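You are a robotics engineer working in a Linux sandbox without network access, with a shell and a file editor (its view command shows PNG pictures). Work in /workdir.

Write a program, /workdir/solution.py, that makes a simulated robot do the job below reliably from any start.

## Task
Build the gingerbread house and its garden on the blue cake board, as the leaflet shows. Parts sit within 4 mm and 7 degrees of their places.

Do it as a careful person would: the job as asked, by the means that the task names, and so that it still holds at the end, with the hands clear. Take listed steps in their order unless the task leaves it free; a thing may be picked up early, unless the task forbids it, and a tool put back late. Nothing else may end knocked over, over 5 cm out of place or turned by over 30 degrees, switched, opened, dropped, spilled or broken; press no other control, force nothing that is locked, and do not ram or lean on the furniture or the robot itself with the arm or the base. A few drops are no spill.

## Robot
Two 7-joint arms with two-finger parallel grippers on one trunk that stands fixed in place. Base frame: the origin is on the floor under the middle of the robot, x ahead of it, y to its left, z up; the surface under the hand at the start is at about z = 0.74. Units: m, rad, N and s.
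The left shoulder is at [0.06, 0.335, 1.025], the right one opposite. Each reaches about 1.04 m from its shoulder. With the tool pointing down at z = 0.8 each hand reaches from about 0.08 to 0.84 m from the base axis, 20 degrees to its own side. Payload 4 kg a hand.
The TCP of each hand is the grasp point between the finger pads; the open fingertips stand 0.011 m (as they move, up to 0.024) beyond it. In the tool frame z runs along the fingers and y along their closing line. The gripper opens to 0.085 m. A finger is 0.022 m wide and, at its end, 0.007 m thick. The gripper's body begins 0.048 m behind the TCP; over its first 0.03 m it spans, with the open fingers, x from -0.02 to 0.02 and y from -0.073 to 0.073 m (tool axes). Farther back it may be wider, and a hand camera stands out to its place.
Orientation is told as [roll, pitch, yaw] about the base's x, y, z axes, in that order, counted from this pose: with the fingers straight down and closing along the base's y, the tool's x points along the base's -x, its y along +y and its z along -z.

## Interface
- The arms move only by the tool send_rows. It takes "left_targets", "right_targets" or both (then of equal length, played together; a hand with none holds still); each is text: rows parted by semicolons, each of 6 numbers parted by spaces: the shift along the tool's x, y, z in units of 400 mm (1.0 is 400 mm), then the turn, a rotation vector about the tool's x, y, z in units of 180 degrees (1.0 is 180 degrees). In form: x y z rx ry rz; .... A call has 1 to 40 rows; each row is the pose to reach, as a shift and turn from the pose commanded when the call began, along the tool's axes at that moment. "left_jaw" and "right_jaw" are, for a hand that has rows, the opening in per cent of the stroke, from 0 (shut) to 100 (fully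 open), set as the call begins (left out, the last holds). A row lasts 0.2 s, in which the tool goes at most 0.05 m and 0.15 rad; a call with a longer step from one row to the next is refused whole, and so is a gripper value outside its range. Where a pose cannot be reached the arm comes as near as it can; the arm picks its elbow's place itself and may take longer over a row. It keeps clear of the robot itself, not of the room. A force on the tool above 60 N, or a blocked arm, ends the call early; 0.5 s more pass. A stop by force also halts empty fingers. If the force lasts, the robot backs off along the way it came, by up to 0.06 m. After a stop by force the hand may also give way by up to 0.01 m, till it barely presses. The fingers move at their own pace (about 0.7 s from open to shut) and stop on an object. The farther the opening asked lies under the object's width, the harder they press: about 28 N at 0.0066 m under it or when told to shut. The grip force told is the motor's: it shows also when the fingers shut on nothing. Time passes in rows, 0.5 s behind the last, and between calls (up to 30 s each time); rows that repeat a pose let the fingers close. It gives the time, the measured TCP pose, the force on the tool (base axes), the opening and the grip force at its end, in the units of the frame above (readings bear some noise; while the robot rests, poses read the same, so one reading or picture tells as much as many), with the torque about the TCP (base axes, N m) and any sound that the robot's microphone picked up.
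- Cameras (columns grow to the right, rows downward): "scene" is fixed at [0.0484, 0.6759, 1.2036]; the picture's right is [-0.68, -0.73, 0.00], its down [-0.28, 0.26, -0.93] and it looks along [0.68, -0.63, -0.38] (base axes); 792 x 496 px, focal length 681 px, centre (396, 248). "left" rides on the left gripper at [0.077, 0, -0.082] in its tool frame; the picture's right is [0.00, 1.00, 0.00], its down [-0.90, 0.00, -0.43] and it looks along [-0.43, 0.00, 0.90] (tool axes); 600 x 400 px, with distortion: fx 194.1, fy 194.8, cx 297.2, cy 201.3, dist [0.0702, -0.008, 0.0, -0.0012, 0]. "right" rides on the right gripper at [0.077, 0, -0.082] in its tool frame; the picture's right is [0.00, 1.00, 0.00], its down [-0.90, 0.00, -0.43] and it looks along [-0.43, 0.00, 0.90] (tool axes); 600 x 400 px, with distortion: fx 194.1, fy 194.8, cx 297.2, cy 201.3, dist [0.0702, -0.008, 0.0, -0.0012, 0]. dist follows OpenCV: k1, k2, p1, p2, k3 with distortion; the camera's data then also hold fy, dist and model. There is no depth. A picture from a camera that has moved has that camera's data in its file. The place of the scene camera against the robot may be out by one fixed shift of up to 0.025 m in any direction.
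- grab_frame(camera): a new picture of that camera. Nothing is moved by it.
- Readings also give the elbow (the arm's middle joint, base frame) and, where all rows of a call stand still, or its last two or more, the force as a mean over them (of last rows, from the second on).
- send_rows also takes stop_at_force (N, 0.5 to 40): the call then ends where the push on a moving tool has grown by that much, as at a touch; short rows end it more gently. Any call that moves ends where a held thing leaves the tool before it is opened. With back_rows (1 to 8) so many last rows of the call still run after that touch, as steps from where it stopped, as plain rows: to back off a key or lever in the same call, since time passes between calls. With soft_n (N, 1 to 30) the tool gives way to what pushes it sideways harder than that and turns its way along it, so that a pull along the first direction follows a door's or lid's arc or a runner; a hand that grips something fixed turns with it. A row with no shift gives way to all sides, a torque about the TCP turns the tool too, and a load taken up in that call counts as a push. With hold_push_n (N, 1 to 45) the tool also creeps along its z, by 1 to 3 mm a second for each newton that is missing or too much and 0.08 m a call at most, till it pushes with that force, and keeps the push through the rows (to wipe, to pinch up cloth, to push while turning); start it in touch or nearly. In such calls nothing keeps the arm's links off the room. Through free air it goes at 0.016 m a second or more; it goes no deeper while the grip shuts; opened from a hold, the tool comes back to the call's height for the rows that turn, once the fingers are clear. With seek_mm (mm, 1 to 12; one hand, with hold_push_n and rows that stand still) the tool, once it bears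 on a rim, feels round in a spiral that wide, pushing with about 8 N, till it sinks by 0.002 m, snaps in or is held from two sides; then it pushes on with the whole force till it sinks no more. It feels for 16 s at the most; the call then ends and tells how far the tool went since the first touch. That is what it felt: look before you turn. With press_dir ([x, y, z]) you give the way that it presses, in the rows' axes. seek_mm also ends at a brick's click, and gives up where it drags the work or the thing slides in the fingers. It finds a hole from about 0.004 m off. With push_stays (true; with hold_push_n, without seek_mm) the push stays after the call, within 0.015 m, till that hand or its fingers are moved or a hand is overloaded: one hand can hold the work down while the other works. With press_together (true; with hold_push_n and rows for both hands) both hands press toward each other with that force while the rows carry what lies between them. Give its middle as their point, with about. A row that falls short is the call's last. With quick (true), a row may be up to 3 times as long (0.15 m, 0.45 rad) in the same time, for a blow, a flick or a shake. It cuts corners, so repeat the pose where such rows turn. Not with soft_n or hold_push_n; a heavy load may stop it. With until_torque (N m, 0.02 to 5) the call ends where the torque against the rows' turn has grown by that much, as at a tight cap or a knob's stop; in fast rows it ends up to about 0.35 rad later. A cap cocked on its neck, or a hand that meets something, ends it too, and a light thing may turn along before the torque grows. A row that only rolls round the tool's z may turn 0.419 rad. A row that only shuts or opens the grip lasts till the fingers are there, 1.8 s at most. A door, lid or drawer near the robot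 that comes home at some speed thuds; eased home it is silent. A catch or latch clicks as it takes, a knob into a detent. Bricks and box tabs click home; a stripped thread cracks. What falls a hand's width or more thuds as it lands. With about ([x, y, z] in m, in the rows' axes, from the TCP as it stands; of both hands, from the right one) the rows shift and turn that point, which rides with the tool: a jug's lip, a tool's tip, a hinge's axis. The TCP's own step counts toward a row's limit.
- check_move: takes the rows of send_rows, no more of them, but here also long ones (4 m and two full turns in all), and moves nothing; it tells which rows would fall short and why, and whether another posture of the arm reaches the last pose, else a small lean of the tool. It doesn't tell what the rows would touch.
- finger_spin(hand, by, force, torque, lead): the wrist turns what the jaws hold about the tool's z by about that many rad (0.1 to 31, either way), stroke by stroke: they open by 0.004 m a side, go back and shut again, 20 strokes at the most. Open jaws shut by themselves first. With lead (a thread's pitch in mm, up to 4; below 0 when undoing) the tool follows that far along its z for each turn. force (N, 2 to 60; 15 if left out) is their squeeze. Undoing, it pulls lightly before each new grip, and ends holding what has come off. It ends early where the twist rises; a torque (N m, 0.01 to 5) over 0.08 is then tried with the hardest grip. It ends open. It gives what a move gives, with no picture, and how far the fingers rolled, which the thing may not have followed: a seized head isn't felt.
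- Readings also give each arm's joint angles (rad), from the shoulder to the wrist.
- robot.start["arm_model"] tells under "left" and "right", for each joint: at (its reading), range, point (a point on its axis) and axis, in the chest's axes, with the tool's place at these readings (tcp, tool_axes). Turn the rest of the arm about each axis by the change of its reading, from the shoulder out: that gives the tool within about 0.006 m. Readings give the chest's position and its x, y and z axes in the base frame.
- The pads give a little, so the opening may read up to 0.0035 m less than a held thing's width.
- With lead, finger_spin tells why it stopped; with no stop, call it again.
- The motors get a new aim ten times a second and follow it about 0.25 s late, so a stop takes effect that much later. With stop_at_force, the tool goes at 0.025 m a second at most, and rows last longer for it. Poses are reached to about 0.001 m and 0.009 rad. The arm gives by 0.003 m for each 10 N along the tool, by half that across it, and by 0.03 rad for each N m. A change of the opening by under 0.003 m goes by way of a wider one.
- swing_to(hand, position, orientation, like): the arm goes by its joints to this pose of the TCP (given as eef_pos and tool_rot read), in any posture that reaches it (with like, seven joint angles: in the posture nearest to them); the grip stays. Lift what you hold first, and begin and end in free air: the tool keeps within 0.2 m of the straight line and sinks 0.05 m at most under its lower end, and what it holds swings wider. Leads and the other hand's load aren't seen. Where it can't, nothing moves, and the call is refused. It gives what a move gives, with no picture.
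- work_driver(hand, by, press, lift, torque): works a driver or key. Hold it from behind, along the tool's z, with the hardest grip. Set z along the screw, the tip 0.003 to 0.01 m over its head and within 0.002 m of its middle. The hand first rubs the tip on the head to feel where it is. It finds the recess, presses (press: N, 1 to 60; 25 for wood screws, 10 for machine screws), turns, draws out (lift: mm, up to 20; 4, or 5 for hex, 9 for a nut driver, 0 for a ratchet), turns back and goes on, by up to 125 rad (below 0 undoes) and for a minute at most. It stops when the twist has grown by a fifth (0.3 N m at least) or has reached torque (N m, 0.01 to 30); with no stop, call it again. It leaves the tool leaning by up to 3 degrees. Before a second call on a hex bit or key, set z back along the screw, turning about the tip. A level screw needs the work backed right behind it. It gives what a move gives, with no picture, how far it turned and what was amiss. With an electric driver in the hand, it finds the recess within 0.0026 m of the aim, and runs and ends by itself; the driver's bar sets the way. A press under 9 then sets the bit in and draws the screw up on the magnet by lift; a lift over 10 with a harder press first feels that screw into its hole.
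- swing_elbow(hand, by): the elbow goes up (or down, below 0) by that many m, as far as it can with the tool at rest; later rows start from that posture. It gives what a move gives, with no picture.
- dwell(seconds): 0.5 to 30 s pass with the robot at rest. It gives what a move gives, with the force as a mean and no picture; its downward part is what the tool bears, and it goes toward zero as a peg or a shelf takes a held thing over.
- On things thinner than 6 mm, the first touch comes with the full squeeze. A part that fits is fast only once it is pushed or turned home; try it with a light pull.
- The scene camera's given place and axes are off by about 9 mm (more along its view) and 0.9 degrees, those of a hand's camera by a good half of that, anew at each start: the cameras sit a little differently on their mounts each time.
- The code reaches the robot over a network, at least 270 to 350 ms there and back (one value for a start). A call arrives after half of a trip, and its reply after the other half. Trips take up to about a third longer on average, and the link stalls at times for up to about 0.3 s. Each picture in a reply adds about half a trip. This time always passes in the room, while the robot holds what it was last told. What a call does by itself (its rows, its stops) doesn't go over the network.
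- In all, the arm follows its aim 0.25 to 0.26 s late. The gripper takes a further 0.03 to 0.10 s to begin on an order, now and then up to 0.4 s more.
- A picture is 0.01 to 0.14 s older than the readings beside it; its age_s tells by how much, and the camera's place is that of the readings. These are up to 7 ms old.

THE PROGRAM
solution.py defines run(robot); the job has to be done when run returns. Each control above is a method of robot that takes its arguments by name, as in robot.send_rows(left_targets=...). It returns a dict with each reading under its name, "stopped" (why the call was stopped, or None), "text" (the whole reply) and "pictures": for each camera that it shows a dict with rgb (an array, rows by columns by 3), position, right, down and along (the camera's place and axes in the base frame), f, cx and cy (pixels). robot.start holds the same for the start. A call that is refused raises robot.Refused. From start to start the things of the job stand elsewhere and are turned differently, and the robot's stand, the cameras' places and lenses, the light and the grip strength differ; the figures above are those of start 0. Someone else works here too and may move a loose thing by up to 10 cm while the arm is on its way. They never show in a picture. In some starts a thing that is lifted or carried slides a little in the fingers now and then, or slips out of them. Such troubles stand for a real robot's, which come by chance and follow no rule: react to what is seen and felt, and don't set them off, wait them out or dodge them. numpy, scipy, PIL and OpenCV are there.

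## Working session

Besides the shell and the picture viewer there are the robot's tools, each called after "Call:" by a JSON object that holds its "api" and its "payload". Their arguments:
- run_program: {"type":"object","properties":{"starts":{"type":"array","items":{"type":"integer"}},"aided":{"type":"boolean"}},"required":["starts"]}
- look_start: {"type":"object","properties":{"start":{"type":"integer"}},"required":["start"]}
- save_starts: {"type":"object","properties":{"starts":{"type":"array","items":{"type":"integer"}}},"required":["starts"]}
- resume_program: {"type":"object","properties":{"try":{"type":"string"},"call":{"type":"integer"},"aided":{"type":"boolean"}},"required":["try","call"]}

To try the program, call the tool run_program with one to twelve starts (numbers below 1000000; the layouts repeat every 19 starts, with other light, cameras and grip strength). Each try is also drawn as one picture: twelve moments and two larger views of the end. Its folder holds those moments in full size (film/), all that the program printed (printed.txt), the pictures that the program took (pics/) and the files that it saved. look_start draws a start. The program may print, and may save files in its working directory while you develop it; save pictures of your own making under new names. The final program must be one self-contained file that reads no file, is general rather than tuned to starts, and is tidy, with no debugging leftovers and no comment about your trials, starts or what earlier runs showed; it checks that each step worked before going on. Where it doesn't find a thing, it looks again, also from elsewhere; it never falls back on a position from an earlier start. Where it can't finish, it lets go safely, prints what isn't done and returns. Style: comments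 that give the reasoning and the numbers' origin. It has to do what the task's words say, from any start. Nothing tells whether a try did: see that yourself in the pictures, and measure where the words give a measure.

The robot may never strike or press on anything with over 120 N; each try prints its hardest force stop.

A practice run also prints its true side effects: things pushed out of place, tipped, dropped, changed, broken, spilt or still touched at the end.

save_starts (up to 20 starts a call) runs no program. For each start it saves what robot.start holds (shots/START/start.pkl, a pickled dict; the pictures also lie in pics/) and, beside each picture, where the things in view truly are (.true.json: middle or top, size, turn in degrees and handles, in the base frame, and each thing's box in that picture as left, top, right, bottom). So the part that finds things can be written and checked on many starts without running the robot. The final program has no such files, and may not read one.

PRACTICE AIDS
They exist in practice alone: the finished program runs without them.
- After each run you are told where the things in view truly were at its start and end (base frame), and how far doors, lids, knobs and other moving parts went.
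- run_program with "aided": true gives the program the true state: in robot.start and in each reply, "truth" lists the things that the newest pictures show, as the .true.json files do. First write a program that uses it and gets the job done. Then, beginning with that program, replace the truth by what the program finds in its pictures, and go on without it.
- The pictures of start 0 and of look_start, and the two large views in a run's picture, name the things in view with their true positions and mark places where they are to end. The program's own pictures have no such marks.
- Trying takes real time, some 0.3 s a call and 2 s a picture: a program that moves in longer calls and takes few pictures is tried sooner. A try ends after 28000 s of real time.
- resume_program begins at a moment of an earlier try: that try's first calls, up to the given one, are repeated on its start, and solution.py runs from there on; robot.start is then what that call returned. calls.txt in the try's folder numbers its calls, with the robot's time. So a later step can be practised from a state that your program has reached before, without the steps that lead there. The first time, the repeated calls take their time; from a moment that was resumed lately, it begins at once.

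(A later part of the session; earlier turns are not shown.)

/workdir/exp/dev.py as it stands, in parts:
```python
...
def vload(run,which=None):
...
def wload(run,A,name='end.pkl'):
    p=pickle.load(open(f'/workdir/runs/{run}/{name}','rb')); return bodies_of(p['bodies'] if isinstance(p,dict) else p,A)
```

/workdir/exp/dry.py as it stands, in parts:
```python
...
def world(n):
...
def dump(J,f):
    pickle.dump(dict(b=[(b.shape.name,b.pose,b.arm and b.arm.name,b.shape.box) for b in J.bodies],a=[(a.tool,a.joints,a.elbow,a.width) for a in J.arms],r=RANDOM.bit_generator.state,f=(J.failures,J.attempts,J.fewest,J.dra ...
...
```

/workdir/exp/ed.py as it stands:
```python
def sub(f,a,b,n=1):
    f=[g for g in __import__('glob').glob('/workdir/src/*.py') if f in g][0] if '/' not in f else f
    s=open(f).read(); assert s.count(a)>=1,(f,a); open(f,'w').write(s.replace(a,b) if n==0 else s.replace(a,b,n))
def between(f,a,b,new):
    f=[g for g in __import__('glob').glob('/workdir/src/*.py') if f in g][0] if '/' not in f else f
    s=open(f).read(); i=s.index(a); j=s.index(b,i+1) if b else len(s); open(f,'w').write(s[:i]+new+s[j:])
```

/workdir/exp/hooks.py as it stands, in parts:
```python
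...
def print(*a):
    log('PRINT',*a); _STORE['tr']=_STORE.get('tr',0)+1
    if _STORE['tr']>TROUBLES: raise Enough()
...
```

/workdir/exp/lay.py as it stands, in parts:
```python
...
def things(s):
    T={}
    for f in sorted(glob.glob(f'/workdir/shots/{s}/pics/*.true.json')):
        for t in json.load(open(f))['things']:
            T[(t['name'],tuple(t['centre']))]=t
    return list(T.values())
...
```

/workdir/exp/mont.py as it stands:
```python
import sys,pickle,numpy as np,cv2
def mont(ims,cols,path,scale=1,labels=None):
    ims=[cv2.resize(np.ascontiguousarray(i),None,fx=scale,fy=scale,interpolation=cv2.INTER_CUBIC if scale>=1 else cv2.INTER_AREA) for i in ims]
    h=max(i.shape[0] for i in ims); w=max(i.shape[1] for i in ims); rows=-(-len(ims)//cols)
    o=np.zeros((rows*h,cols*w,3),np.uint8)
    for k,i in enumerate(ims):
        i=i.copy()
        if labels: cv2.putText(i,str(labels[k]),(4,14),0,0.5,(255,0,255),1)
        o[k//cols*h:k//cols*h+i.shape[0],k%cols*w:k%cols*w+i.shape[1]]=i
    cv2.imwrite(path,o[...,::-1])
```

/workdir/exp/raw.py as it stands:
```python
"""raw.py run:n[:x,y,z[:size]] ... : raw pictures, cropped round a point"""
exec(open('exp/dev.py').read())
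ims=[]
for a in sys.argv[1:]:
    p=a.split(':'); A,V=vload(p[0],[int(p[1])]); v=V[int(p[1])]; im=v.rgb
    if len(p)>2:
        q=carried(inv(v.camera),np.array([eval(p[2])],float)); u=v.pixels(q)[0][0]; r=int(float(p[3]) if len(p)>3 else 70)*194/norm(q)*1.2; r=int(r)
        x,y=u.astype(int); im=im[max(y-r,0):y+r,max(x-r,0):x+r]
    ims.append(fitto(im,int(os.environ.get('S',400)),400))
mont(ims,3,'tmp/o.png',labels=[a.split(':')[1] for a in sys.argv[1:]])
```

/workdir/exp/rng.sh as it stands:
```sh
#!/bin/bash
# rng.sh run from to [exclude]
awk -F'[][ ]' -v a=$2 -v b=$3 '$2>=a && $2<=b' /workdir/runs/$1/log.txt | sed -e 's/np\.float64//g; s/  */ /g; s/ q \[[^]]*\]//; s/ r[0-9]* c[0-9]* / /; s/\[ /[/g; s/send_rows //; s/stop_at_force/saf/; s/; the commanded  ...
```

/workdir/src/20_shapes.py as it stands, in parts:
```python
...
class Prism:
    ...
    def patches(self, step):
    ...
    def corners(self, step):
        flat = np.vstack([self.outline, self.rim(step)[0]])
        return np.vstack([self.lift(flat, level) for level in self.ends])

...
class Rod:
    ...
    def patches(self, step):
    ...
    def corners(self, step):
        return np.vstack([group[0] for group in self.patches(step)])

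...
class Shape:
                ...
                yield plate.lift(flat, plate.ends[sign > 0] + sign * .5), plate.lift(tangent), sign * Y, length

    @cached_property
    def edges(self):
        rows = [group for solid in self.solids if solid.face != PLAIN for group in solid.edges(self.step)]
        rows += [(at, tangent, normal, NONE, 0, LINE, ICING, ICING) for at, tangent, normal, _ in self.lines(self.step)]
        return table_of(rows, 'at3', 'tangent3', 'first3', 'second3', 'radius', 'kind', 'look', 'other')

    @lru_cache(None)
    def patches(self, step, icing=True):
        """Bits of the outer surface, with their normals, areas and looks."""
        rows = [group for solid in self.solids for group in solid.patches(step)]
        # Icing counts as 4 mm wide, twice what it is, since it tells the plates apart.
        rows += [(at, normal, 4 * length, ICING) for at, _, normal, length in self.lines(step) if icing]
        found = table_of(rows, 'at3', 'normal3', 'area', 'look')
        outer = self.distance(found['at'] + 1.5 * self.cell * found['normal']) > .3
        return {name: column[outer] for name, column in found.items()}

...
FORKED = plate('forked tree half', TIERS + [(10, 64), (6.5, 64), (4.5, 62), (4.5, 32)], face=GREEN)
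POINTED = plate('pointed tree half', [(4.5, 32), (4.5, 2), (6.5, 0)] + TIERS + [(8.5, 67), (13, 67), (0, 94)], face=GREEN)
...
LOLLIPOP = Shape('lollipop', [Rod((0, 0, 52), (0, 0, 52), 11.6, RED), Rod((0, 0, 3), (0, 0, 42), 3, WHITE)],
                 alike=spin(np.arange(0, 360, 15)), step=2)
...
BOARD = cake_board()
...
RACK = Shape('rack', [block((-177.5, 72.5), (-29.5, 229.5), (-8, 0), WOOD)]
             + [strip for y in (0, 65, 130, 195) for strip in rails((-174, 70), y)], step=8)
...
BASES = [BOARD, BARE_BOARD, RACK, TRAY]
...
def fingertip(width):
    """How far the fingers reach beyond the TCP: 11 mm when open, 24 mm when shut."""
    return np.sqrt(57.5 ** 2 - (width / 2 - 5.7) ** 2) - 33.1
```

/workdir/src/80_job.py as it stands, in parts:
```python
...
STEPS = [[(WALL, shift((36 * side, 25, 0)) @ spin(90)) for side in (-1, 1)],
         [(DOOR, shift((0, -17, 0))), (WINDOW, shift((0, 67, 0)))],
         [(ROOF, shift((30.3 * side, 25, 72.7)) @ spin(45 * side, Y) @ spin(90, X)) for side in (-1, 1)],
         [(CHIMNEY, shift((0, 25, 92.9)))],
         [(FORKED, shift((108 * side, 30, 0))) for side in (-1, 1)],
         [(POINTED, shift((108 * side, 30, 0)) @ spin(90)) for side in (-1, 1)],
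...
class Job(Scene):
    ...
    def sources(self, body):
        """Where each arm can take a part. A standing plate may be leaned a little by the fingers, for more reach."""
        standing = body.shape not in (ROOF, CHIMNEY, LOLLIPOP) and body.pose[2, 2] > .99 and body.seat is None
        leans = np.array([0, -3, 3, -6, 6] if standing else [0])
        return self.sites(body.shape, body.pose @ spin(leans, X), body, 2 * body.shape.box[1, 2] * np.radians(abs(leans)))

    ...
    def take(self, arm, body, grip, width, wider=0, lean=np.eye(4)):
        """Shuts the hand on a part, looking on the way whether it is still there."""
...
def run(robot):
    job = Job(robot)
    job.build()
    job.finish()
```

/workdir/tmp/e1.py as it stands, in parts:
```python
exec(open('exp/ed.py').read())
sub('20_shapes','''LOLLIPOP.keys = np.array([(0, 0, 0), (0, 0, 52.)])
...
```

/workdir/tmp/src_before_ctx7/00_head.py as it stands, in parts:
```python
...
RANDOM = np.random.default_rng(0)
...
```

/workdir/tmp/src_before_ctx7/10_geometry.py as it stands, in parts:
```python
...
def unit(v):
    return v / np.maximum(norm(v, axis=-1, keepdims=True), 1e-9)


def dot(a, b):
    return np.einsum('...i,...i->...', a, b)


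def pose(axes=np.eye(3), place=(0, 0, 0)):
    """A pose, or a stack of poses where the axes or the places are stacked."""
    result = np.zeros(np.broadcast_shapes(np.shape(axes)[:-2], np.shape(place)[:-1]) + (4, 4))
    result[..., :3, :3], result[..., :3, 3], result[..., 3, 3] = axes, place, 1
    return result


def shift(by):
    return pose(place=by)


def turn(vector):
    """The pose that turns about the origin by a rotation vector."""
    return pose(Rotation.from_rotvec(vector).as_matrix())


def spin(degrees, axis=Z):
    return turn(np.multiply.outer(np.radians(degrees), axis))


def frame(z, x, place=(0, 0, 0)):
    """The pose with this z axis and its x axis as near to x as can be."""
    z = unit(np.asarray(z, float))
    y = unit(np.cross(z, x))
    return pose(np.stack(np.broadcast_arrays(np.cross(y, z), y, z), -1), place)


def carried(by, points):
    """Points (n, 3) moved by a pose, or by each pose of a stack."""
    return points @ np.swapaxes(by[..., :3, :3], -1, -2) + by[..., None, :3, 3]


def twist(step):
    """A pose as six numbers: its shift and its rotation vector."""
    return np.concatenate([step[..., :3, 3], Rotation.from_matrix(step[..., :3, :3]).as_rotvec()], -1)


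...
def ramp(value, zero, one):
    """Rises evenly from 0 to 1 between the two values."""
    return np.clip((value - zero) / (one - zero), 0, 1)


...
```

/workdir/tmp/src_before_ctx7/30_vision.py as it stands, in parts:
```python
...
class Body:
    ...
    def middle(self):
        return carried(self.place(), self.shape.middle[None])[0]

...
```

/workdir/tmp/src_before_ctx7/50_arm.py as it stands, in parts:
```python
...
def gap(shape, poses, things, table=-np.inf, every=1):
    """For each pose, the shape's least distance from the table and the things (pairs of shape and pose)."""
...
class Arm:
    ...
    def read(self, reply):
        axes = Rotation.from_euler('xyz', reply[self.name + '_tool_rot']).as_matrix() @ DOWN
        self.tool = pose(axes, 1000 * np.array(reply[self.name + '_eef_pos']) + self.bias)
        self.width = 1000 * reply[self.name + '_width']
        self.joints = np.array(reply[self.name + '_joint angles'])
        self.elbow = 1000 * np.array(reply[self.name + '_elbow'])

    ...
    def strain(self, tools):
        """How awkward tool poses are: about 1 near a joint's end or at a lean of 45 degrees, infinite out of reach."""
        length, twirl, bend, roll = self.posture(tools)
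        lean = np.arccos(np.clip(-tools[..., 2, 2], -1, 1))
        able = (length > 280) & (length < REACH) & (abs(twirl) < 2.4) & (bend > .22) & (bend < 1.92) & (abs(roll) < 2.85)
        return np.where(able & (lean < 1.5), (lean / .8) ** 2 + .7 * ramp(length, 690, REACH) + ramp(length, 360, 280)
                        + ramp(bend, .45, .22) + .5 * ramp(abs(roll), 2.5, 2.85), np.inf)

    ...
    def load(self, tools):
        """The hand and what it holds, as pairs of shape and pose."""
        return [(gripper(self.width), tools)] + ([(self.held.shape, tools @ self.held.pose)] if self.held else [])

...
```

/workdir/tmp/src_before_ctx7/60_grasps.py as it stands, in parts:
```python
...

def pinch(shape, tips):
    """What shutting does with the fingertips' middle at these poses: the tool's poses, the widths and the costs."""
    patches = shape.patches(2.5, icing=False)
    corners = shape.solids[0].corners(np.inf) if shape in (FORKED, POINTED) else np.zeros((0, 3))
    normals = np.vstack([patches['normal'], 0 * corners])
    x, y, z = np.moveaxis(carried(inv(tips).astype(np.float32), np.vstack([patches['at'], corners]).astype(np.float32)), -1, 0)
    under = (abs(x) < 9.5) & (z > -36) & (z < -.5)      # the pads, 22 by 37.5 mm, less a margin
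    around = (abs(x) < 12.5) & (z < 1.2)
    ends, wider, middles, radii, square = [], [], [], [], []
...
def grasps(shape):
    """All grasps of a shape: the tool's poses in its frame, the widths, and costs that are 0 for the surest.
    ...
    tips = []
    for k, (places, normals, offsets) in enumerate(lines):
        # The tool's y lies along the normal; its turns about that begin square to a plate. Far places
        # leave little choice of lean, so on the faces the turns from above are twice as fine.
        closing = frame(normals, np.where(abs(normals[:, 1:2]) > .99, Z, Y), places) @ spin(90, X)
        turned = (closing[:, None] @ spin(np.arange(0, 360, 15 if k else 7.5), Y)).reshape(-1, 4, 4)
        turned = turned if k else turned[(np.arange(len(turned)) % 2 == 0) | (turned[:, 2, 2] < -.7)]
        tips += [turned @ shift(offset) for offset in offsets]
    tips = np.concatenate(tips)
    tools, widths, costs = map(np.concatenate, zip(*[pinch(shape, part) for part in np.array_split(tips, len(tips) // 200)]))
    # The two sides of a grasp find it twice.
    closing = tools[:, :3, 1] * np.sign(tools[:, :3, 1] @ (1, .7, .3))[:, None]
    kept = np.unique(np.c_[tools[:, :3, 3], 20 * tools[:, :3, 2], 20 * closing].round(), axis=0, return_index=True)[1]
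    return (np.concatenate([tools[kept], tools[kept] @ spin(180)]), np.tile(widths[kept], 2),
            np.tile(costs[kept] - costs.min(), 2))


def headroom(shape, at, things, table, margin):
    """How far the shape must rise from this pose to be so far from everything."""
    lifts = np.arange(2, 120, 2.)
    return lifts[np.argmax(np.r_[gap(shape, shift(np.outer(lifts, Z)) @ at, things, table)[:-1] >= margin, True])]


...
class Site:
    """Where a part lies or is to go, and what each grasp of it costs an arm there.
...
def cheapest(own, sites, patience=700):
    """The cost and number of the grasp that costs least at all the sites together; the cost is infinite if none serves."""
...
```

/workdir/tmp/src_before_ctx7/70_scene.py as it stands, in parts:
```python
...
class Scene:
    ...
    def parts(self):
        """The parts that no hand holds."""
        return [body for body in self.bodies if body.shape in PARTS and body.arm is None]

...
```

```bash
cd /workdir; for r in runs/01[0-4]*; do n=$(basename $r); [ -f $r/log.txt ] || continue; grep -n "has slipped" $r/log.txt | while IFS=: read ln rest; do echo "== $n"; head -$ln $r/log.txt | grep -E "TAKE" | tail -1 | sed 's/  */ /g' | cut -c1-170;  head -$ln $r/log.txt | tail -4 | sed -e 's/  */ /g; s/ q \[[^]]*\]//' | cut -c1-260; done; done; for r in runs/01[1-4]*; do echo -n "$(basename $r): $(grep -c TAKE $r/log.txt) takes; "; done
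```

```text
== 011_start1
[570 r1560 c208 s895] TAKE left forked tree half w7.0 at [-12. 0. 54.] z [ 0. -0. -1.] y [-0. -1. 0.] lean 1 wider (np.float64(0.0),) [466. 524. 780.]
[590 r1603 c210 s924] . send_rows right 8 [ 448.3 -478.7 979.7] F [1.2, -0.5, 0.7] w 0.0368 
[592 r1610 c210 s928] . send_rows left 10 [504.6 433.6 842.9] F [0.1, -0.3, -0.7] w 0.0067 
[594 r1615 c210 s930] . send_rows left 9 [535.7 351.5 842.9] F [-0.1, 0.0, 0.7] w 0.0 stopped in row 8 (left hand): the held thing left the tool; the commanded pose is now the measured one 
[594 r1615 c210 s930] PRINT Trouble: the forked tree half has slipped in the left hand.
== 014_start20
[928 r2758 c345 s1512] TAKE left gate w40.0 at [-0. 0. 44.] z [ 0. 0. -1.] y [1. 0. 0.] lean 1 wider (np.float64(0.0),) [ 434. -165. 771.]
[946 r2787 c347 s1538] . send_rows left 6 [ 434.3 -166.8 829.6] F [-0.6, 0.6, -0.3] w 0.0398 
[946 r2787 c347 s1538] PUT left gate [ 0. -80. 0.]
[948 r2791 c347 s1541] . send_rows left 9 [544.1 -44.5 922. ] F [0.6, -1.3, -0.3] w 0.0004 stopped in row 9 (left hand): the held thing left the tool; the commanded pose is now the measured one ['heard: thud']
[948 r2791 c347 s1541] PRINT Trouble: the gate has slipped in the left hand.
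== 014_start21
[738 r2040 c264 s1138] TAKE left pointed tree half w23.4 at [-11. -4. 90.] z [ 0.42 0.26 -0.87] y [0.9 0. 0.4] lean 29 wider (np.float64(0.0),) [740. 496. 796.]
[758 r2076 c267 s1172] . send_rows left 10 [812.4 53.4 938.3] F [-0.3, -0.7, 0.9] w 0.0239 
[759 r2078 c267 s1172] pic 124 left
[761 r2082 c267 s1176] . send_rows right 8 [672. -86.8 836.1] F [-0.1, -0.9, 0.7] w 0.0278 
[761 r2082 c267 s1176] PRINT Trouble: the pointed tree half has slipped in the left hand.
== 014_start26
[559 r1821 c246 s902] TAKE left pointed tree half w7.0 at [ 2. 0. 96.] z [-0.13 0. -0.99] y [0. 1. 0.] lean 7 wider (np.float64(0.0),) [554. 443. 795.]
[582 r1855 c248 s939] PUT left pointed tree half [-108. 30. 0.]
[584 r1861 c248 s942] . send_rows left 9 [578.1 343.6 940.5] F [0.7, 0.3, 0.1] w 0.0068 
[586 r1865 c248 s946] . send_rows left 10 [611.1 202.4 939.2] F [0.4, -1.4, 0.3] w 0.0001 stopped in row 10 (left hand): the held thing left the tool; the commanded pose is now the measured one 
[586 r1865 c248 s946] PRINT Trouble: the pointed tree half has slipped in the left hand.
== 014_start32
[1145 r3307 c464 s1844] TAKE right lollipop w5.5 at [12. 12. 6.] z [-0.71 -0.71 -0. ] y [-0.7 0.7 -0. ] lean 33 wider () HANDOVER [413. 337. 815.]
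[1498 r4343 c652 s2463] . send_rows right 9 [ 417.3 -555.9 1006.8] F [-0.3, -0.1, 0.4] w 0.0852 
[1500 r4347 c652 s2466] . send_rows right 9 [ 400.9 -599.2 978.3] F [-0.8, 0.1, 0.7] w 0.0852 
[1502 r4353 c652 s2470] . send_rows left 10 [597.3 -90.9 999.1] F [1.5, 1.0, 0.6] w 0.0 stopped in row 10 (left hand): the held thing left the tool; the commanded pose is now the measured one ['heard: thud']
[1502 r4353 c652 s2470] PRINT Trouble: the lollipop has slipped in the left hand.
== 014_start32
[1145 r3307 c464 s1844] TAKE right lollipop w5.5 at [12. 12. 6.] z [-0.71 -0.71 -0. ] y [-0.7 0.7 -0. ] lean 33 wider () HANDOVER [413. 337. 815.]
 File "solution.py", line 1151, in send
 stopped = self.call('send_rows', **self.rows(poses), **options)
 File "solution.py", line 1169, in call
 raise Trouble(f'the {arm.held.shape.name} has slipped in the {arm.name} hand', arm.held.middle())
== 014_start32
[1145 r3307 c464 s1844] TAKE right lollipop w5.5 at [12. 12. 6.] z [-0.71 -0.71 -0. ] y [-0.7 0.7 -0. ] lean 33 wider () HANDOVER [413. 337. 815.]
 stopped = self.call('send_rows', **self.rows(poses), **options)
 File "solution.py", line 1169, in call
 raise Trouble(f'the {arm.held.shape.name} has slipped in the {arm.name} hand', arm.held.middle())
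<run_path>.Trouble: the lollipop has slipped in the left hand
011_start0: 18 takes; 011_start1: 17 takes; 011_start3: 17 takes; 011_start4: 10 takes; 011_start5: 18 takes; 012_start0: 0 takes; 013_start1: 2 takes; 013_start3: 1 takes; 013_start5: 2 takes; 013_start6: 1 takes; 014_start20: 17 takes; 014_start21: 14 takes; 014_start23: 18 takes; 014_start25: 18 takes; 014_start26: 11 takes; 014_start32: 14 takes; 014_start36: 34 takes; 
```

```bash
cd /workdir; export OMP_NUM_THREADS=1 OPENBLAS_NUM_THREADS=1; W=130 exp/rng.sh 014_start21 761 843 'right|left' | grep -E "pic|search|measure (fork|point)|PRINT|choose|TAKE" | head -20; grep -E "pic " runs/014_start21/log.txt | awk -F'[][ ]' '$2>=843 && $2<=901' | cut -c1-50 | tr '\n' ' '; echo; grep -E "pic " runs/014_start26/log.txt | awk -F'[][ ]' '$2>=586 && $2<=700' | cut -c1-50| tr '\n' ' '; cat exp/dry.py
```

```text
[843 r2273 c288 s1307]   pic 134 left [856 r2297 c291 s1330]   pic 135 left [867 r2311 c292 s1343]   pic 136 left [882 r2333 c292 s1367]   pic 137 left [889 r2360 c301 s1386]   pic 138 left [896 r2370 c301 s1396]   pic 139 left [901 r2377 c301 s1402]   pic 140 left 
[596 r1879 c249 s959]   pic 103 left [603 r1891 c249 s968]   pic 104 left [612 r1908 c249 s982]   pic 105 left [615 r1922 c254 s991]   pic 106 left [620 r1931 c255 s998]   pic 107 left [624 r1939 c257 s1004]   pic 108 left [627 r1943 c258 s1007]   pic 109 left [641 r1967 c259 s1027]   pic 110 left [646 r1981 c259 s1036]   pic 111 right [657 r2013 c261 s1054]   pic 112 right [664 r2043 c265 s1072]   pic 113 right [665 r2046 c265 s1072]   pic 114 left [668 r2055 c266 s1078]   pic 115 right [669 r2057 c266 s1078]   pic 116 left [680 r2078 c271 s1095]   pic 117 left [687 r2088 c271 s1105]   pic 118 left [692 r2096 c271 s1112]   pic 119 left """kinematic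 dry run, vision stubbed"""
exec(open('exp/dev.py').read())
from lay import things
import resource,traceback
class Dry(FakeRobot):
    class Refused(Exception): pass
    def __init__(s,lens): super().__init__(lens); s.rows=0; s.calls=0; s.pics=0
def dry_call(a,control,**k):
    a.robot.calls+=1
    if control=='send_rows':
        r=np.array([x.split() for x in k[a.name+'_targets'].split(';')],float)*np.repeat((400,np.pi),3); a.robot.rows+=len(r)
        a.tool=a.tool@untwist(r[-1]); a.joints[6]=a.posture(a.tool)[3]; a.elbow=a.bones(a.tool)[0]
        if a.name+'_jaw' in k: a.width=k[a.name+'_jaw']*.85 or a.want
    return False
Arm.wound=lambda a:False; Arm.call=dry_call; Arm.lift_elbow=lambda a:None
Dry.check_move=lambda s,**k:{}
def dpic(a): a.robot.pics+=1; return a.view(a.tool)
Arm.picture=dpic
def measure(b,views,bodies,hint=None):
    for v in views:
        P,O,K=v.outline(b,bodies,2); S=v.slopes(b,P,O)[2]
        b.doubt=inv(inv(b.doubt)+weighed(S,np.full(len(K),1/PIXEL**2),K)@S)
    return True
fit=lambda *a,**k:[(99,1)]
credit=lambda *a:(1,1000)
Scene.audit=lambda s,v:None; Scene.follow=lambda s,*a:True; Job.recount=lambda s,*a:None
_take=Job.take
def take(s,arm,body,grip,width,*a):
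    arm.want=width; T=body.place()@grip
    print('   take',arm.name,body.shape.name,'w%.0f'%width,'at',grip[:3,3].round(),'z',grip[:3,2].round(2),'y',grip[:3,1].round(1),'lean %.0f'%np.degrees(np.arccos(min(1,-T[2,2]))),'wider',a and round(a[0]),'HANDOVER %s'%T[:3,3].round() if body.arm else '',flush=True)
    _take(s,arm,body,grip,width,*a)
Job.take=take
_low=Job.lower; Job.lower=lambda s,a,t,b:_low(s,a,t,0)
_ch=Job.choose
def ch(s,*a):
    t=time.time(); r=_ch(s,*a); VERB and print('      choose %.1f %s %.1fs'%(r[0],r[2].name,time.time()-t)); return r
Job.choose=ch
_let=Job.let_go
def let(s,arm,*a):
    b=arm.held
    if b.arm is arm and b.shape is not BOARD: print('   put',b.shape.name,'lean %.0f'%np.degrees(np.arccos(-arm.tool[2,2])),'blur %.2f'%blur_of(b.shape,b.doubt),'cost %.1f'%s.landing(arm,b.place()[None])[0],'t%.0f'%time.process_time(),flush=True)
    _let(s,arm,*a)
Job.let_go=let
def world(n):
    T=things(n); J=Job(Dry(pickle.load(open('runs/009_start0/lens.pkl','rb'))))
    for a in J.arms: a.joints=a.joints.astype(float); a.tool=J.home(a); a.elbow=a.bones(a.tool)[0]; a.joints[6]=a.posture(a.tool)[3]
    b=[t for t in T if 'board' in t['name']][0]; J.board=Body(BOARD,shift((b['centre'][0]*1000,b['centre'][1]*1000,752))@spin(b['yaw']))
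    x=max(carried(J.board.pose,BOARD.keys)[:,0].max()+40,900)
    J.bodies=[J.board,leaflet(shift((x,J.board.pose[1,3],740)),227)]
    d=[t for t in T if 'door' in t['name']][0]; f=sorted([t for t in T if 'fence' in t['name']],key=lambda t:-t['centre'][1]); g=[t for t in T if 'gate' in t['name']]
    R=shift(np.r_[np.array(d['centre'][:2])*1000,748])@spin(d['yaw'])@shift((0,-130,0))
    Tr=shift(np.r_[np.array(g[0]['centre'][:2])*1000,748])@spin(g[0]['yaw']) if g else shift(np.r_[np.array(f[0]['centre'][:2])*1000,748])@spin(f[0]['yaw'])@shift((-26,-70,0))
    for sh,at in((RACK,R),(TRAY,Tr)): J.bodies+=[Body(sh,at)]+[Body(s,at@p,spreads(.3,.003)) for s,p in PACKED[sh]]
    roofs=[t for t in T if 'roof' in t['name']]
    for t in roofs: J.bodies.append(Body(ROOF,shift(np.r_[np.array(t['centre'][:2])*1000,761.6])@spin(t['yaw'])@spin(90,X),spreads(.3,.003)))
    for t in [t for t in T if 'lolli' in t['name']]: J.bodies.append(Body(LOLLIPOP,shift(np.array(t['centre'])*1000+Z*1.5)@spin(RANDOM.uniform(0,360))@spin(79,X)@shift((0,0,-32)),spreads(.3,.003)))
    c=[t for t in T if 'chim' in t['name']]; p=np.array(c[0]['centre'][:2])*1000 if c else carried(Tr,np.array([[270,100,0.]]))[0,:2]
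    J.bodies.append(Body(CHIMNEY,shift((*p,740))@spin(RANDOM.uniform(0,360)) if n%2 else shift((*p,753))@spin(RANDOM.uniform(0,360))@spin(90,X)@shift((0,0,-23)),spreads(.3,.003)))
    for b in J.bodies[-3:]:
        for _ in range(200):
            if gap(b.shape,b.pose[None],[t for t in J.things(b) if b.shape is not LOLLIPOP or t[0] not in BASES]).min()>8: break
            b.pose=shift(RANDOM.normal(0,15,3)*(1,1,0))@b.pose
    return J
def dump(J,f):
    pickle.dump(dict(b=[(b.shape.name,b.pose,b.arm and b.arm.name,b.shape.box) for b in J.bodies],a=[(a.tool,a.joints,a.elbow,a.width) for a in J.arms],r=RANDOM.bit_generator.state,f=(J.failures,J.attempts,J.fewest,J.drawn)),open(f,'wb'))
def restore(f):
    p=pickle.load(open(f,'rb')); J=Job(Dry(pickle.load(open('runs/009_start0/lens.pkl','rb')))); A={a.name:a for a in J.arms}
    J.bodies=bodies_of(p['b'],A); J.board=J.bodies[0]
    for b in J.bodies:
        b.doubt=spreads(.3,.003)
        if b.arm: b.arm.held=b
    for a,x in zip(J.arms,p['a']): a.tool,a.joints,a.elbow,a.width=x
    for s in PARTS: grasps(s) if s in [x for x,_ in sum(J.open_places(),[])[:1]] else 0
    RANDOM.bit_generator.state=p['r']; J.failures,J.attempts,J.fewest,J.drawn=p['f']; return J
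VERB=0
if __name__=='__main__':
  VERB=int(os.environ.get('V',0))
  for n in map(int,sys.argv[1:]):
    J=world(n); print('== layout',n,'missing',[s.name for s in J.missing()]); 
    for sh in J.missing(): STEPS[:]=[[p for p in st if p[0] is not sh] for st in STEPS]
    for k in range(90):
        try:
            dump(J,f'/tmp/cur{n}.pkl')
            if not J.advance(): break
            J.failures+=.2
        except Trouble as e:
            print('   TROUBLE',e,k); J.failures+=1; os.replace(f'/tmp/cur{n}.pkl',f'/tmp/t{n}_{k}.pkl')
            if J.failures>4: break
    print('== done',n,not sum(J.open_places(),[]),'calls',J.arms[0].robot.calls,'rows',J.arms[0].robot.rows,'pics',J.arms[0].robot.pics,'cpu %.0f'%time.process_time(),'MB',resource.getrusage(0).ru_maxrss//1024)bash: exp/rng.sh: Permission denied
```

```bash
cd /workdir; chmod +x exp/*.sh; export OMP_NUM_THREADS=1 OPENBLAS_NUM_THREADS=1; python exp/raw.py 014_start21:134:819,76,760:110 014_start21:136:819,76,760:110 014_start21:139:819,76,760:110 014_start26:116:683,248,750:100 014_start26:117:683,248,750:100 014_start26:119:683,248,750:100; python - <<'E'
exec(open('exp/dev.py').read())
for run,st in(('014_start21','state0843.pkl'),('014_start26','state0669.pkl')):
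    A,V=vload(run,[0]); B=wload(run,A,st)
    for b in B:
        if b.shape in (FORKED,POINTED,BOARD,RACK) or b.shape.name=='leaflet': print(run,b.shape.name,b.middle().round(),'y',b.pose[:3,1],'z',b.pose[:3,2])
E
```

```text
014_start21 cake board [710.  74. 753.] y [ 0.02 -1.   -0.  ] z [-0. -0.  1.]
014_start21 leaflet [1013.  161.  872.] y [-0.11  0.99  0.  ] z [0. 0. 1.]
014_start21 rack [665. 394. 748.] y [0.98 0.22 0.  ] z [-0. -0.  1.]
014_start21 pointed tree half [676. 482. 796.] y [ 0.97  0.22 -0.01] z [0.01 0.   1.  ]
014_start21 forked tree half [603.  41. 785.] y [ 0.03 -1.    0.  ] z [-0.  0.  1.]
014_start21 forked tree half [818.  76. 759.] y [-0.02  0.1   0.99] z [-0.01  0.99 -0.1 ]
014_start21 pointed tree half [522. -53. 788.] y [-0.01  1.    0.  ] z [-0. -0.  1.]
014_start26 cake board [543.  42. 752.] y [ 0.24 -0.97 -0.  ] z [ 0. -0.  1.]
014_start26 leaflet [856. -22. 871.] y [0.05 1.   0.  ] z [0. 0. 1.]
014_start26 rack [530. 358. 747.] y [ 1.    0.06 -0.  ] z [0. 0. 1.]
014_start26 forked tree half [655.  37. 783.] y [ 0.24 -0.97  0.  ] z [0.01 0.   1.  ]
014_start26 forked tree half [444. -13. 784.] y [-0.25  0.97 -0.  ] z [-0.  0.  1.]
014_start26 pointed tree half [655.  37. 799.] y [ 0.98  0.21 -0.  ] z [ 0. -0.  1.]
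014_start26 pointed tree half [683. 249. 749.] y [-0.28  0.25 -0.93] z [ 0.84  0.53 -0.1 ]
```

View /workdir/tmp/o.png

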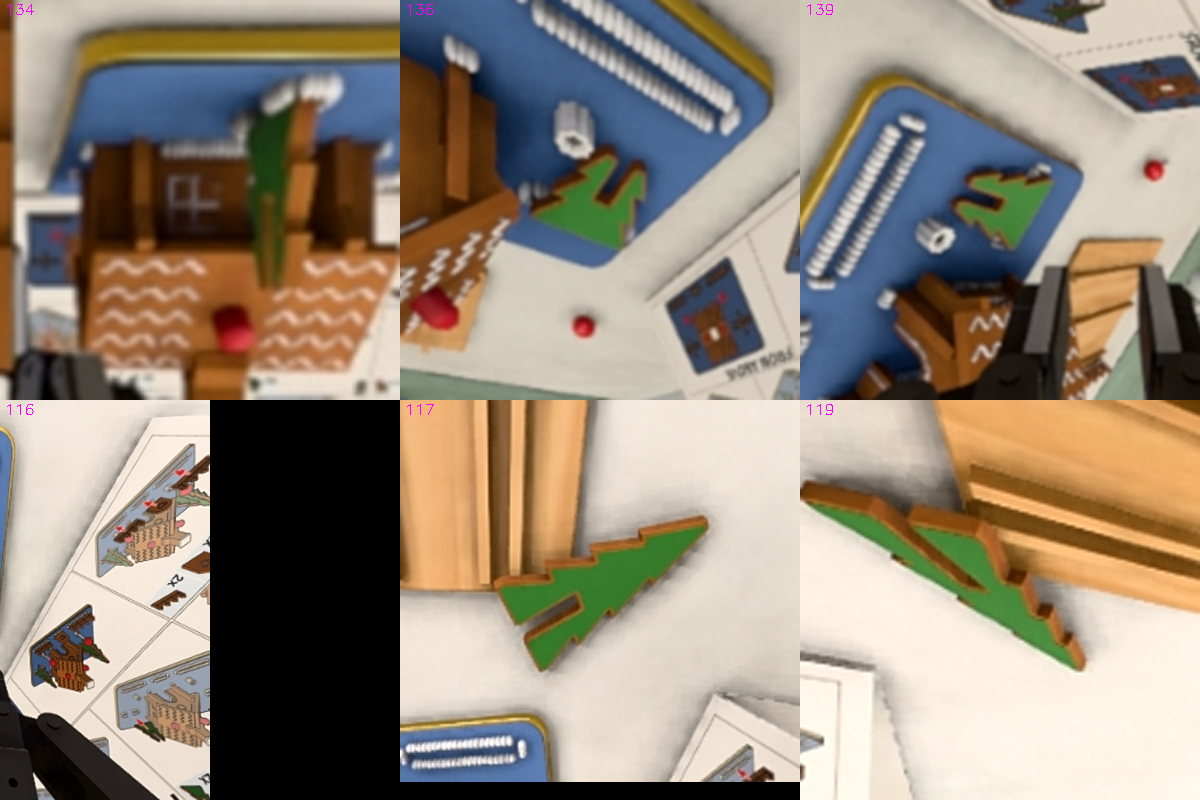

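```bash
cd /workdir; cat exp/mid.py; cat exp/far.py | head -30; python -c "import numba" ; which gcc cc; python - <<'E'
import sys; sys.path.insert(0,'exp')
from lay import things
for n in range(19):
    T=things(n); b=[t for t in T if 'board' in t['name']][0]; print(n,[round(x*1000) for x in b['centre'][:2]],b['yaw'],end=' | ')
E
```

```text
import sys; args=sys.argv[1:]; sys.argv=['x']
__name__='m'
exec(open('exp/dry.py').read())
def upto(n,steps,pull=0):
    J=world(n); J.board.pose=shift(-pull*X)@J.board.pose; J.drawn=True
    for st in STEPS[:steps]:
        for s,p in st:
            b=[b for b in J.parts() if b.shape is s and b.seat is None][0]; b.pose=J.board.pose@p; b.seat=p
    return J
import sys; args=sys.argv[1:]; sys.argv=['x']
__name__='m'
exec(open('exp/dry.py').read())
for s in PARTS: t=time.time(); print(s.name,len(grasps(s)[0]),'%.1fs'%(time.time()-t),end='; ')
print()
for a in args:
    x,y,yaw=map(float,a.split(','))
    J=world(2); J.bodies=J.bodies[:2]; J.board.pose=B=shift((x,y,752))@spin(yaw)
    J.bodies[1].pose=shift((carried(B,BOARD.keys)[:,0].max()+30,y,740)); out=[]
    for st in STEPS:
        for s,p in sorted(st,key=lambda q:-(B@q[1])[0,3]):
            S=J.sites(s,B@p@s.alike,None); c=min(cheapest(grasps(s)[2],[site])[0] for site in S.values())
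            out.append('%s %.1f'%(s.name[:4],c)); J.bodies.append(Body(s,B@p))
    print(a,' '.join(out),flush=True)
0 [683, 52] -84.0 | 1 [595, 117] 79.0 | 2 [710, 74] -179.0 | 3 [521, 20] 175.0 | 4 [549, -11] -77.0 | 5 [638, 67] -92.0 | 6 [565, 101] -4.0 | 7 [542, 42] -166.0 | 8 [672, 27] -88.0 | 9 [639, 54] -90.0 | 10 [624, -34] -179.0 | 11 [525, 20] -93.0 | 12 [631, -24] 92.0 | 13 [572, 89] -1.0 | 14 [577, 31] -100.0 | 15 [681, -40] -85.0 | 16 [648, 161] -89.0 | 17 [730, 102] 89.0 | 18 [560, 52] -92.0 | Traceback (most recent call last):
  File "<string>", line 1, in <module>
    import numba
ModuleNotFoundError: No module named 'numba'
which: no gcc in (/usr/local/sbin:/usr/local/bin:/usr/sbin:/usr/bin:/sbin:/bin)
which: no cc in (/usr/local/sbin:/usr/local/bin:/usr/sbin:/usr/bin:/sbin:/bin)
```

```bash
cd /workdir; export OMP_NUM_THREADS=1 OPENBLAS_NUM_THREADS=1; cat > exp/fall.py <<'E'
"""fall.py layouts... : offline rigid-body drops along each part's way; saves tmp/fall_N.pkl"""
exec(open('exp/mid.py').read())
ORDER=[(s,p) for st in STEPS for s,p in st]
def stage(n,k):
    RANDOM.bit_generator.state=np.random.default_rng(n).bit_generator.state
    J=world(n); J.drawn=True
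    if max((J.board.pose@p)[0,3] for _,p in ORDER)>770: J.board.pose=shift(-40*X)@J.board.pose
    for s,p in ORDER[:k]:
        b=[b for b in J.parts() if b.shape is s and b.seat is None]
        if b: b[0].pose=J.board.pose@p; b[0].seat=p
    b=[b for b in J.parts() if b.shape is ORDER[k][0] and b.seat is None]
    return J,b[0] if b else None
def field(things,lo,hi,c):
    g=[np.arange(a,b,c,dtype=np.float32) for a,b in zip(lo,hi)]; F=np.broadcast_to(np.minimum(g[2]-740,10),[len(x) for x in g]).copy()
    for sh,at in things:
        k=carried(at,sh.corners); sl=tuple(slice(*np.searchsorted(x,(a-8,b+8))) for x,a,b in zip(g,k.min(0),k.max(0)))
        P=np.stack(np.meshgrid(*[x[s] for x,s in zip(g,sl)],indexing='ij'),-1)
        if P.size: F[sl]=np.minimum(F[sl],ndimage.map_coordinates(sh.field.astype(np.float32),np.moveaxis((carried(inv(at),P)-sh.box[0]+sh.far)/sh.cell,-1,0),order=1,mode='nearest'))
    return F
def fall(shape,poses,things,mu=.6,T=.9):
    pa=shape.patches(4.5,icing=False); com=np.average(pa['at'],0,pa['area']); S=np.vstack([pa['at']]+[s.corners(5) for s in shape.solids if isinstance(s,Prism)])-com
    r=pa['at']-com; I=np.einsum('n,nij->ij',pa['area'],dot(r,r)[:,None,None]*np.eye(3)-r[:,:,None]*r[:,None])/pa['area'].sum(); Ii=inv(I)
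    p=carried(poses,com[None])[:,0]; R=poses[:,:3,:3].copy(); N=len(p); c=1.5
    lo=np.r_[p[:,:2].min(0)-150,734]; hi=np.r_[p[:,:2].max(0)+150,910]; F=field(things,lo,hi,c)
    v=RANDOM.normal(0,40,(N,3)); w=RANDOM.normal(0,3,(N,3)); dt=2e-4
    for it in range(int(T/dt)):
        if it%8==0:
            r=S@R.transpose(0,2,1); g=((r+p[:,None]-lo)/c+.5).astype(int); b,j=np.nonzero(F.take(np.ravel_multi_index(np.moveaxis(g,-1,0),F.shape,'clip'))<1.2+norm(v,axis=1)[:,None]*8*dt+norm(w,axis=1)[:,None]*.1)
        r=np.einsum('nij,nj->ni',R[b],S[j]); q=((r+p[b]-lo)/c).T; d=ndimage.map_coordinates(F,q,order=1,mode='nearest'); m=d<0; f=np.zeros((N,3)); t=np.zeros((N,3))
        if m.any():
            bb,r,q,d=b[m],r[m],q[:,m],d[m]; n=unit((ndimage.map_coordinates(F,(q[:,:,None]+.3*np.eye(3)[:,None]),order=1,mode='nearest')-d[:,None])); cnt=np.bincount(bb,minlength=N)[bb]
            u=v[bb]+np.cross(w[bb],r); un=dot(u,n); ut=u-un[:,None]*n
            fn=np.maximum(-6e5*d-500*un,0)/cnt; ft=np.minimum(mu*fn,norm(ut,axis=1)/(6*dt*cnt)); ff=fn[:,None]*n-ft[:,None]*unit(ut)
            np.add.at(f,bb,ff); np.add.at(t,bb,np.cross(r,ff))
        v+=dt*(f-9810*Z); w+=dt*np.einsum('nij,jk,nlk,nl->ni',R,Ii,R,t); w*=1-dt*(3 if shape is LOLLIPOP else .5); p+=dt*v; R=Rotation.from_rotvec(dt*w).as_matrix()@R
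    return pose(R,p)@shift(-com),norm(v,axis=1)
if os.environ.get('FALL'):
  for n in map(int,args):
    out=[]
    for k,(s,pl) in enumerate(ORDER):
        J,b=stage(n,k)
        if b is None or RANDOM.random()>1: continue
        goal=J.board.pose@pl; N=6; t=RANDOM.uniform(0,1,N)
        P=shift(b.pose[:3,3]+t[:,None]*(goal-b.pose)[:3,3]+RANDOM.normal(0,8,(N,3))*(1,1,0))@turn(t[:,None]*twist(goal@inv(b.pose))[3:])@pose(b.pose[:3,:3])
        P=np.array([shift((headroom(s,shift(-min(carried(at,s.skin)[:,2].min()-740,0)*Z)@at,J.things(b),740,12)+RANDOM.uniform(15,60))*Z)@at for at in P])
        for at in P:
            while gap(s,at[None],J.things(b),740)[0]<5: at[2,3]+=10
        E,v=fall(s,P,J.things(b)); out+=[(k,at) for at,x in zip(E,v) if x<60]
    pickle.dump(out,open(f'tmp/fall_{n}.pkl','wb')); print(n,len(out),'%.0fs'%time.process_time(),flush=True)
E
FALL=1 timeout 560 python exp/fall.py 0 1 2 3 & FALL=1 timeout 560 python exp/fall.py 4 7 12 17; wait
```

```text
0 93 71s
4 96 79s
1 94 143s
7 96 157s
2 95 193s
12 93 207s
3 93 240s
17 94 254s
```

```bash
cd /workdir; export OMP_NUM_THREADS=1 OPENBLAS_NUM_THREADS=1; cat > exp/fev.py <<'E'
"""fev.py layouts : which fallen parts can be taken with the regular grasps; saves tmp/hard_N.pkl"""
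exec(open('exp/fall.py').read())
from collections import Counter
def where(J,b):
    return next((x.shape.name[:4] for x in J.bodies if x.shape in BASES and gap(b.shape,b.pose[None],[(x.shape,x.pose)])[0]<1.5),'tabl')+('+' if gap(b.shape,b.pose[None],[(x.shape,x.pose) for x in J.parts() if x is not b])[0]<1.5 else '')
if os.environ.get('FEV'):
  for n in map(int,args):
    hard=[]; C=Counter(); last=None
    for k,at in pickle.load(open(f'tmp/fall_{n}.pkl','rb')):
        if k!=last: J,b=stage(n,k); last=k
        b.pose=at; own=grasps(b.shape)[2]; c=min(cheapest(own,[s])[0] for s in J.sources(b).values()); w=where(J,b)
        C[w]+=1; C[b.shape.name[:4]]+=1
        if c==np.inf: hard.append((k,at)); C[w,0]+=1; C[b.shape.name[:4],0]+=1
    pickle.dump(hard,open(f'tmp/hard_{n}.pkl','wb')); print(n,len(hard),' '.join('%s %d/%d'%(k,C[k,0],C[k]) for k in sorted(x for x in C if isinstance(x,str))),'%.0fs'%time.process_time(),flush=True)
E
FEV=1 timeout 570 python exp/fev.py 0 1 2 3 & FEV=1 timeout 570 python exp/fev.py 4 7 12 17; wait
```

```text
0 19 cake 10/43 cake+ 3/16 chim 0/6 door 1/6 fenc 1/12 fork 4/12 gate 1/6 loll 4/11 poin 7/10 rack 3/7 roof 0/12 tabl 3/17 tabl+ 0/5 tray 0/5 wall 0/12 wind 1/6 98s
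4 3 cake 3/40 cake+ 0/11 chim 0/6 door 0/6 fenc 0/12 fork 1/12 gate 0/6 loll 1/12 poin 1/12 rack 0/14 rack+ 0/1 roof 0/12 tabl 0/12 tabl+ 0/2 tray 0/15 tray+ 0/1 wall 0/12 wind 0/6 119s
1 12 cake 5/33 cake+ 3/12 chim 0/6 door 1/6 fenc 2/12 fork 0/11 gate 1/6 loll 1/11 poin 6/12 rack 3/14 rack+ 1/4 roof 0/12 tabl 0/9 tabl+ 0/5 tray 0/16 tray+ 0/1 wall 0/12 wind 1/6 187s
7 8 cake 5/32 cake+ 1/8 chim 0/6 door 0/6 fenc 1/12 fork 1/12 gate 0/6 loll 2/12 poin 4/12 rack 1/15 rack+ 0/1 roof 0/12 tabl 1/20 tabl+ 0/7 tray 0/11 tray+ 0/2 wall 0/12 wind 0/6 224s
2 19 cake 10/40 cake+ 3/10 chim 0/6 door 1/6 fenc 3/12 fork 3/12 gate 0/5 loll 7/12 poin 3/12 rack 2/12 roof 0/12 tabl 4/15 tabl+ 0/8 tray 0/10 wall 1/12 wind 1/6 270s
12 9 cake 2/27 cake+ 0/8 chim 0/6 door 1/6 fenc 0/12 fork 1/12 gate 2/6 loll 0/10 poin 1/12 rack 4/24 rack+ 0/2 roof 0/11 tabl 2/8 tabl+ 0/2 tray 1/22 wall 4/12 wind 0/6 302s
3 13 cake 7/40 cake+ 5/13 chim 0/6 door 0/6 fenc 3/12 fork 1/12 gate 2/6 loll 1/9 poin 4/12 rack 0/10 roof 0/12 tabl 1/20 tabl+ 0/4 tray 0/5 tray+ 0/1 wall 1/12 wind 1/6 366s
17 7 cake 3/27 cake+ 3/11 chim 0/6 door 0/6 fenc 1/12 fork 0/12 gate 2/6 loll 2/11 poin 1/11 rack 0/26 roof 0/12 tabl 1/8 tabl+ 0/1 tray 0/20 tray+ 0/1 wall 0/12 wind 1/6 370s
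```

```bash
cd /workdir; export OMP_NUM_THREADS=1 OPENBLAS_NUM_THREADS=1; cp -r src tmp/src_ctx8a; python - <<'E'
exec(open('exp/ed.py').read())
between('60_grasps',"def pinch(","@lru_cache(None)\ndef grasps",'''def pinch(shape, tips, rough=False):
    """What shutting does with the fingertips' middle at these poses: the tool's poses, the widths and the costs.

    A rough grasp may have the part by corners and edges that friction alone keeps from turning.
    """
    patches = shape.patches(2.5, icing=False)
    step = 2.5 if rough else np.inf
    corners = shape.solids[0].corners(step) if rough or shape in (FORKED, POINTED) else np.zeros((0, 3))
    normals = np.vstack([patches['normal'], 0 * corners])
    x, y, z = np.moveaxis(carried(inv(tips).astype(np.float32), np.vstack([patches['at'], corners]).astype(np.float32)), -1, 0)
    under = (abs(x) < 9.5) & (z > -36) & (z < -.5)      # the pads, 22 by 37.5 mm, less a margin
    around = (abs(x) < 12.5) & (z < 1.2)
    ends, wider, middles, radii, square = [], [], [], [], []
    for side in (1, -1):
        end = np.where(under, side * y, -99).max(1)
        touch = under & (side * y > end[:, None] - .6)
        on_corner = touch[:, len(patches['at']):].sum(1) > 1        # the tip of a tree's tier lies flat on a pad
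        touch = touch / np.maximum(touch.sum(1, keepdims=True), 1)
        middle = np.c_[dot(touch, x), dot(touch, z)]
        ends.append(end)
        wider.append(np.where(around, side * y, -99).max(1) - end)
        middles.append(middle)
        radii.append(np.sqrt(np.maximum(dot(touch, x * x + z * z) - dot(middle, middle), 0)))
        square.append(np.maximum(side * dot(unit(touch @ normals), tips[:, :3, 1]), .96 * on_corner))
    width, middle = np.sum(ends, 0), np.mean(middles, 0)
    askew = np.maximum(norm(middles[0] - middles[1], axis=1) - np.sum(radii, 0) - 1.5, 0) / np.maximum(width, 1)
    # The two contacts must face each other, within 26 degrees of square, and nothing may reach the links or the body.
    facing = (askew < .4) & (np.max(wider, 0) < 1.3) if rough else (askew == 0) & (np.min(square, 0) > .9)
    holds = facing & (width > 5) & (width < 80.5) & (np.sum(wider, 0) < 3) & ~((abs(x) < 24) & (z < -35) | (z < -70)).any(1)
    centre = carried(inv(tips), np.average(patches['at'], 0, patches['area'])[None])[:, 0, ::2]
    cost = (5 / (np.min(radii, 0) + 2) + (10 * askew if rough else 20 * (1 - np.min(square, 0))) + np.sum(wider, 0) / 2
            + norm(middle - centre, axis=1) / 40 + width / 70
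            + abs(middle[:, 0]) / 6 + 1.5 * ramp(middle[:, 1], -7, -2) + ramp(middle[:, 1], -16, -30))
    width = np.clip(width, 0, 85)
    tools = tips @ shift(np.c_[0 * width, (ends[0] - ends[1]) / 2, -fingertip(width)])
    return tools[holds], width[holds], cost[holds]


def pinches(shape, tips, rough=False):
    """The same for many poses, a few hundred at a time to spare memory."""
    return map(np.concatenate, zip(*[pinch(shape, part, rough) for part in np.array_split(tips, len(tips) // 200 + 1)]))


''')
sub('60_grasps','''    tips = np.concatenate(tips)
    tools, widths, costs = map(np.concatenate, zip(*[pinch(shape, part) for part in np.array_split(tips, len(tips) // 200)]))
''','''    tools, widths, costs = pinches(shape, np.concatenate(tips))
''')
sub('60_grasps','''def headroom(''','''def rough_grasps(shape, at, arms, count=40000):
    """Grasps of a part that lies askew or hemmed in, tried at random from above with the fingers about level."""
    skin = carried(at, shape.skin)
    leans = spin(RANDOM.normal(0, 8, count), X) @ spin(RANDOM.normal(0, 22, count), Y)
    turns = spin(RANDOM.uniform(0, 360, count)) @ leans @ frame(-Z, X)
    # The pads' lowest corner comes to a random height, and to lie beside a random bit of the part.
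    places = RANDOM.choice(skin, count) + RANDOM.normal(0, 3, (count, 3))
    places[:, 2] = RANDOM.uniform(skin[:, 2].min() - 2, skin[:, 2].max() - 2, count) + 11 * abs(turns[:, 2, 0])
    tips = shift(places) @ turns
    able = np.min([arm.strain(tips @ shift(-20 * Z)) for arm in arms], 0) < np.inf
    return tuple(pinches(shape, inv(at) @ tips[able], rough=True))


def headroom(''')
E
cat > exp/fev2.py <<'E'
exec(open('exp/fev.py').read())
for n in map(int,args):
    left=[]; last=None; cs=[]
    for k,at in pickle.load(open(f'tmp/hard_{n}.pkl','rb')):
        if k!=last: J,b=stage(n,k); last=k
        b.pose=at; G=rough_grasps(b.shape,at,J.arms,20000); c=min(cheapest(G[2],[Site(a,b.shape,at[None],J.things(b),740,G[:2])])[0] for a in J.arms)
        cs.append('%s:%s:%d:%.1f'%(b.shape.name[:4],where(J,b),len(G[2]),c))
        if c==np.inf: left.append((k,at))
    pickle.dump(left,open(f'tmp/left_{n}.pkl','wb')); print(n,len(left),' '.join(cs),'%.0fs'%time.process_time(),flush=True)
E
timeout 570 python exp/fev2.py 0 1 3 4 & timeout 570 python exp/fev2.py 2 7 12 17; wait
```

```text
(no output)
```

```bash
cd /workdir; export OMP_NUM_THREADS=1 OPENBLAS_NUM_THREADS=1; head -2 exp/mid.py; python exp/fev2.py 4; echo rc $?; ls tmp/hard_* 
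```

```text
import sys; args=sys.argv[1:]; sys.argv=['x']
__name__='m'
4 0 fork:cake:3260:6.3 poin:cake:2250:6.4 loll:cake:5910:9.4 82s
rc 0
tmp/hard_0.pkl
tmp/hard_1.pkl
tmp/hard_12.pkl
tmp/hard_17.pkl
tmp/hard_2.pkl
tmp/hard_3.pkl
tmp/hard_4.pkl
tmp/hard_7.pkl
```

```bash
cd /workdir; export OMP_NUM_THREADS=1 OPENBLAS_NUM_THREADS=1; cat > /tmp/prof.py <<'E'
exec(open('exp/fev.py').read())
import cProfile,pstats
k,at=pickle.load(open('tmp/hard_0.pkl','rb'))[0]; J,b=stage(0,k); b.pose=at
def f():
    G=rough_grasps(b.shape,at,J.arms,20000); print(b.shape.name,len(G[2])); return min(cheapest(G[2],[Site(a,b.shape,at[None],J.things(b),740,G[:2])])[0] for a in J.arms)
cProfile.run('print(f())','/tmp/p'); pstats.Stats('/tmp/p').sort_stats('cumtime').print_stats(14)
E
python /tmp/prof.py | cut -c1-130 | grep -v '^$'
```

```text
door gable 384
8.587939507594244
Tue Dec 22 01:44:22 2026    /tmp/p
         1103638 function calls (1101817 primitive calls) in 14.890 seconds
   Ordered by: cumulative time
   List reduced from 235 to 14 due to restriction <14>
   ncalls  tottime  percall  cumtime  percall filename:lineno(function)
        1    0.000    0.000   14.890   14.890 {built-in method builtins.exec}
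        1    0.000    0.000   14.890   14.890 <string>:1(<module>)
        1    0.000    0.000   14.890   14.890 /tmp/prof.py:4(f)
   1803/1    0.003    0.000    7.627    7.627 {built-in method builtins.min}
        3    0.000    0.000    7.627    2.542 /tmp/prof.py:5(<genexpr>)
        1    0.025    0.025    7.263    7.263 /workdir/src/60_grasps.py:93(rough_grasps)
        1    0.059    0.059    6.972    6.972 /workdir/src/60_grasps.py:54(pinches)
       70    3.047    0.044    6.912    0.099 /workdir/src/60_grasps.py:16(pinch)
        2    0.004    0.002    5.714    2.857 /workdir/src/60_grasps.py:183(cheapest)
      371    0.009    0.000    5.709    0.015 /workdir/src/60_grasps.py:137(cost)
      371    0.024    0.000    5.691    0.015 /workdir/src/60_grasps.py:147(room)
     1561    0.086    0.000    5.551    0.004 /workdir/src/20_shapes.py:136(distance)
       19    0.004    0.000    5.535    0.291 /workdir/src/20_shapes.py:186(skin)
```

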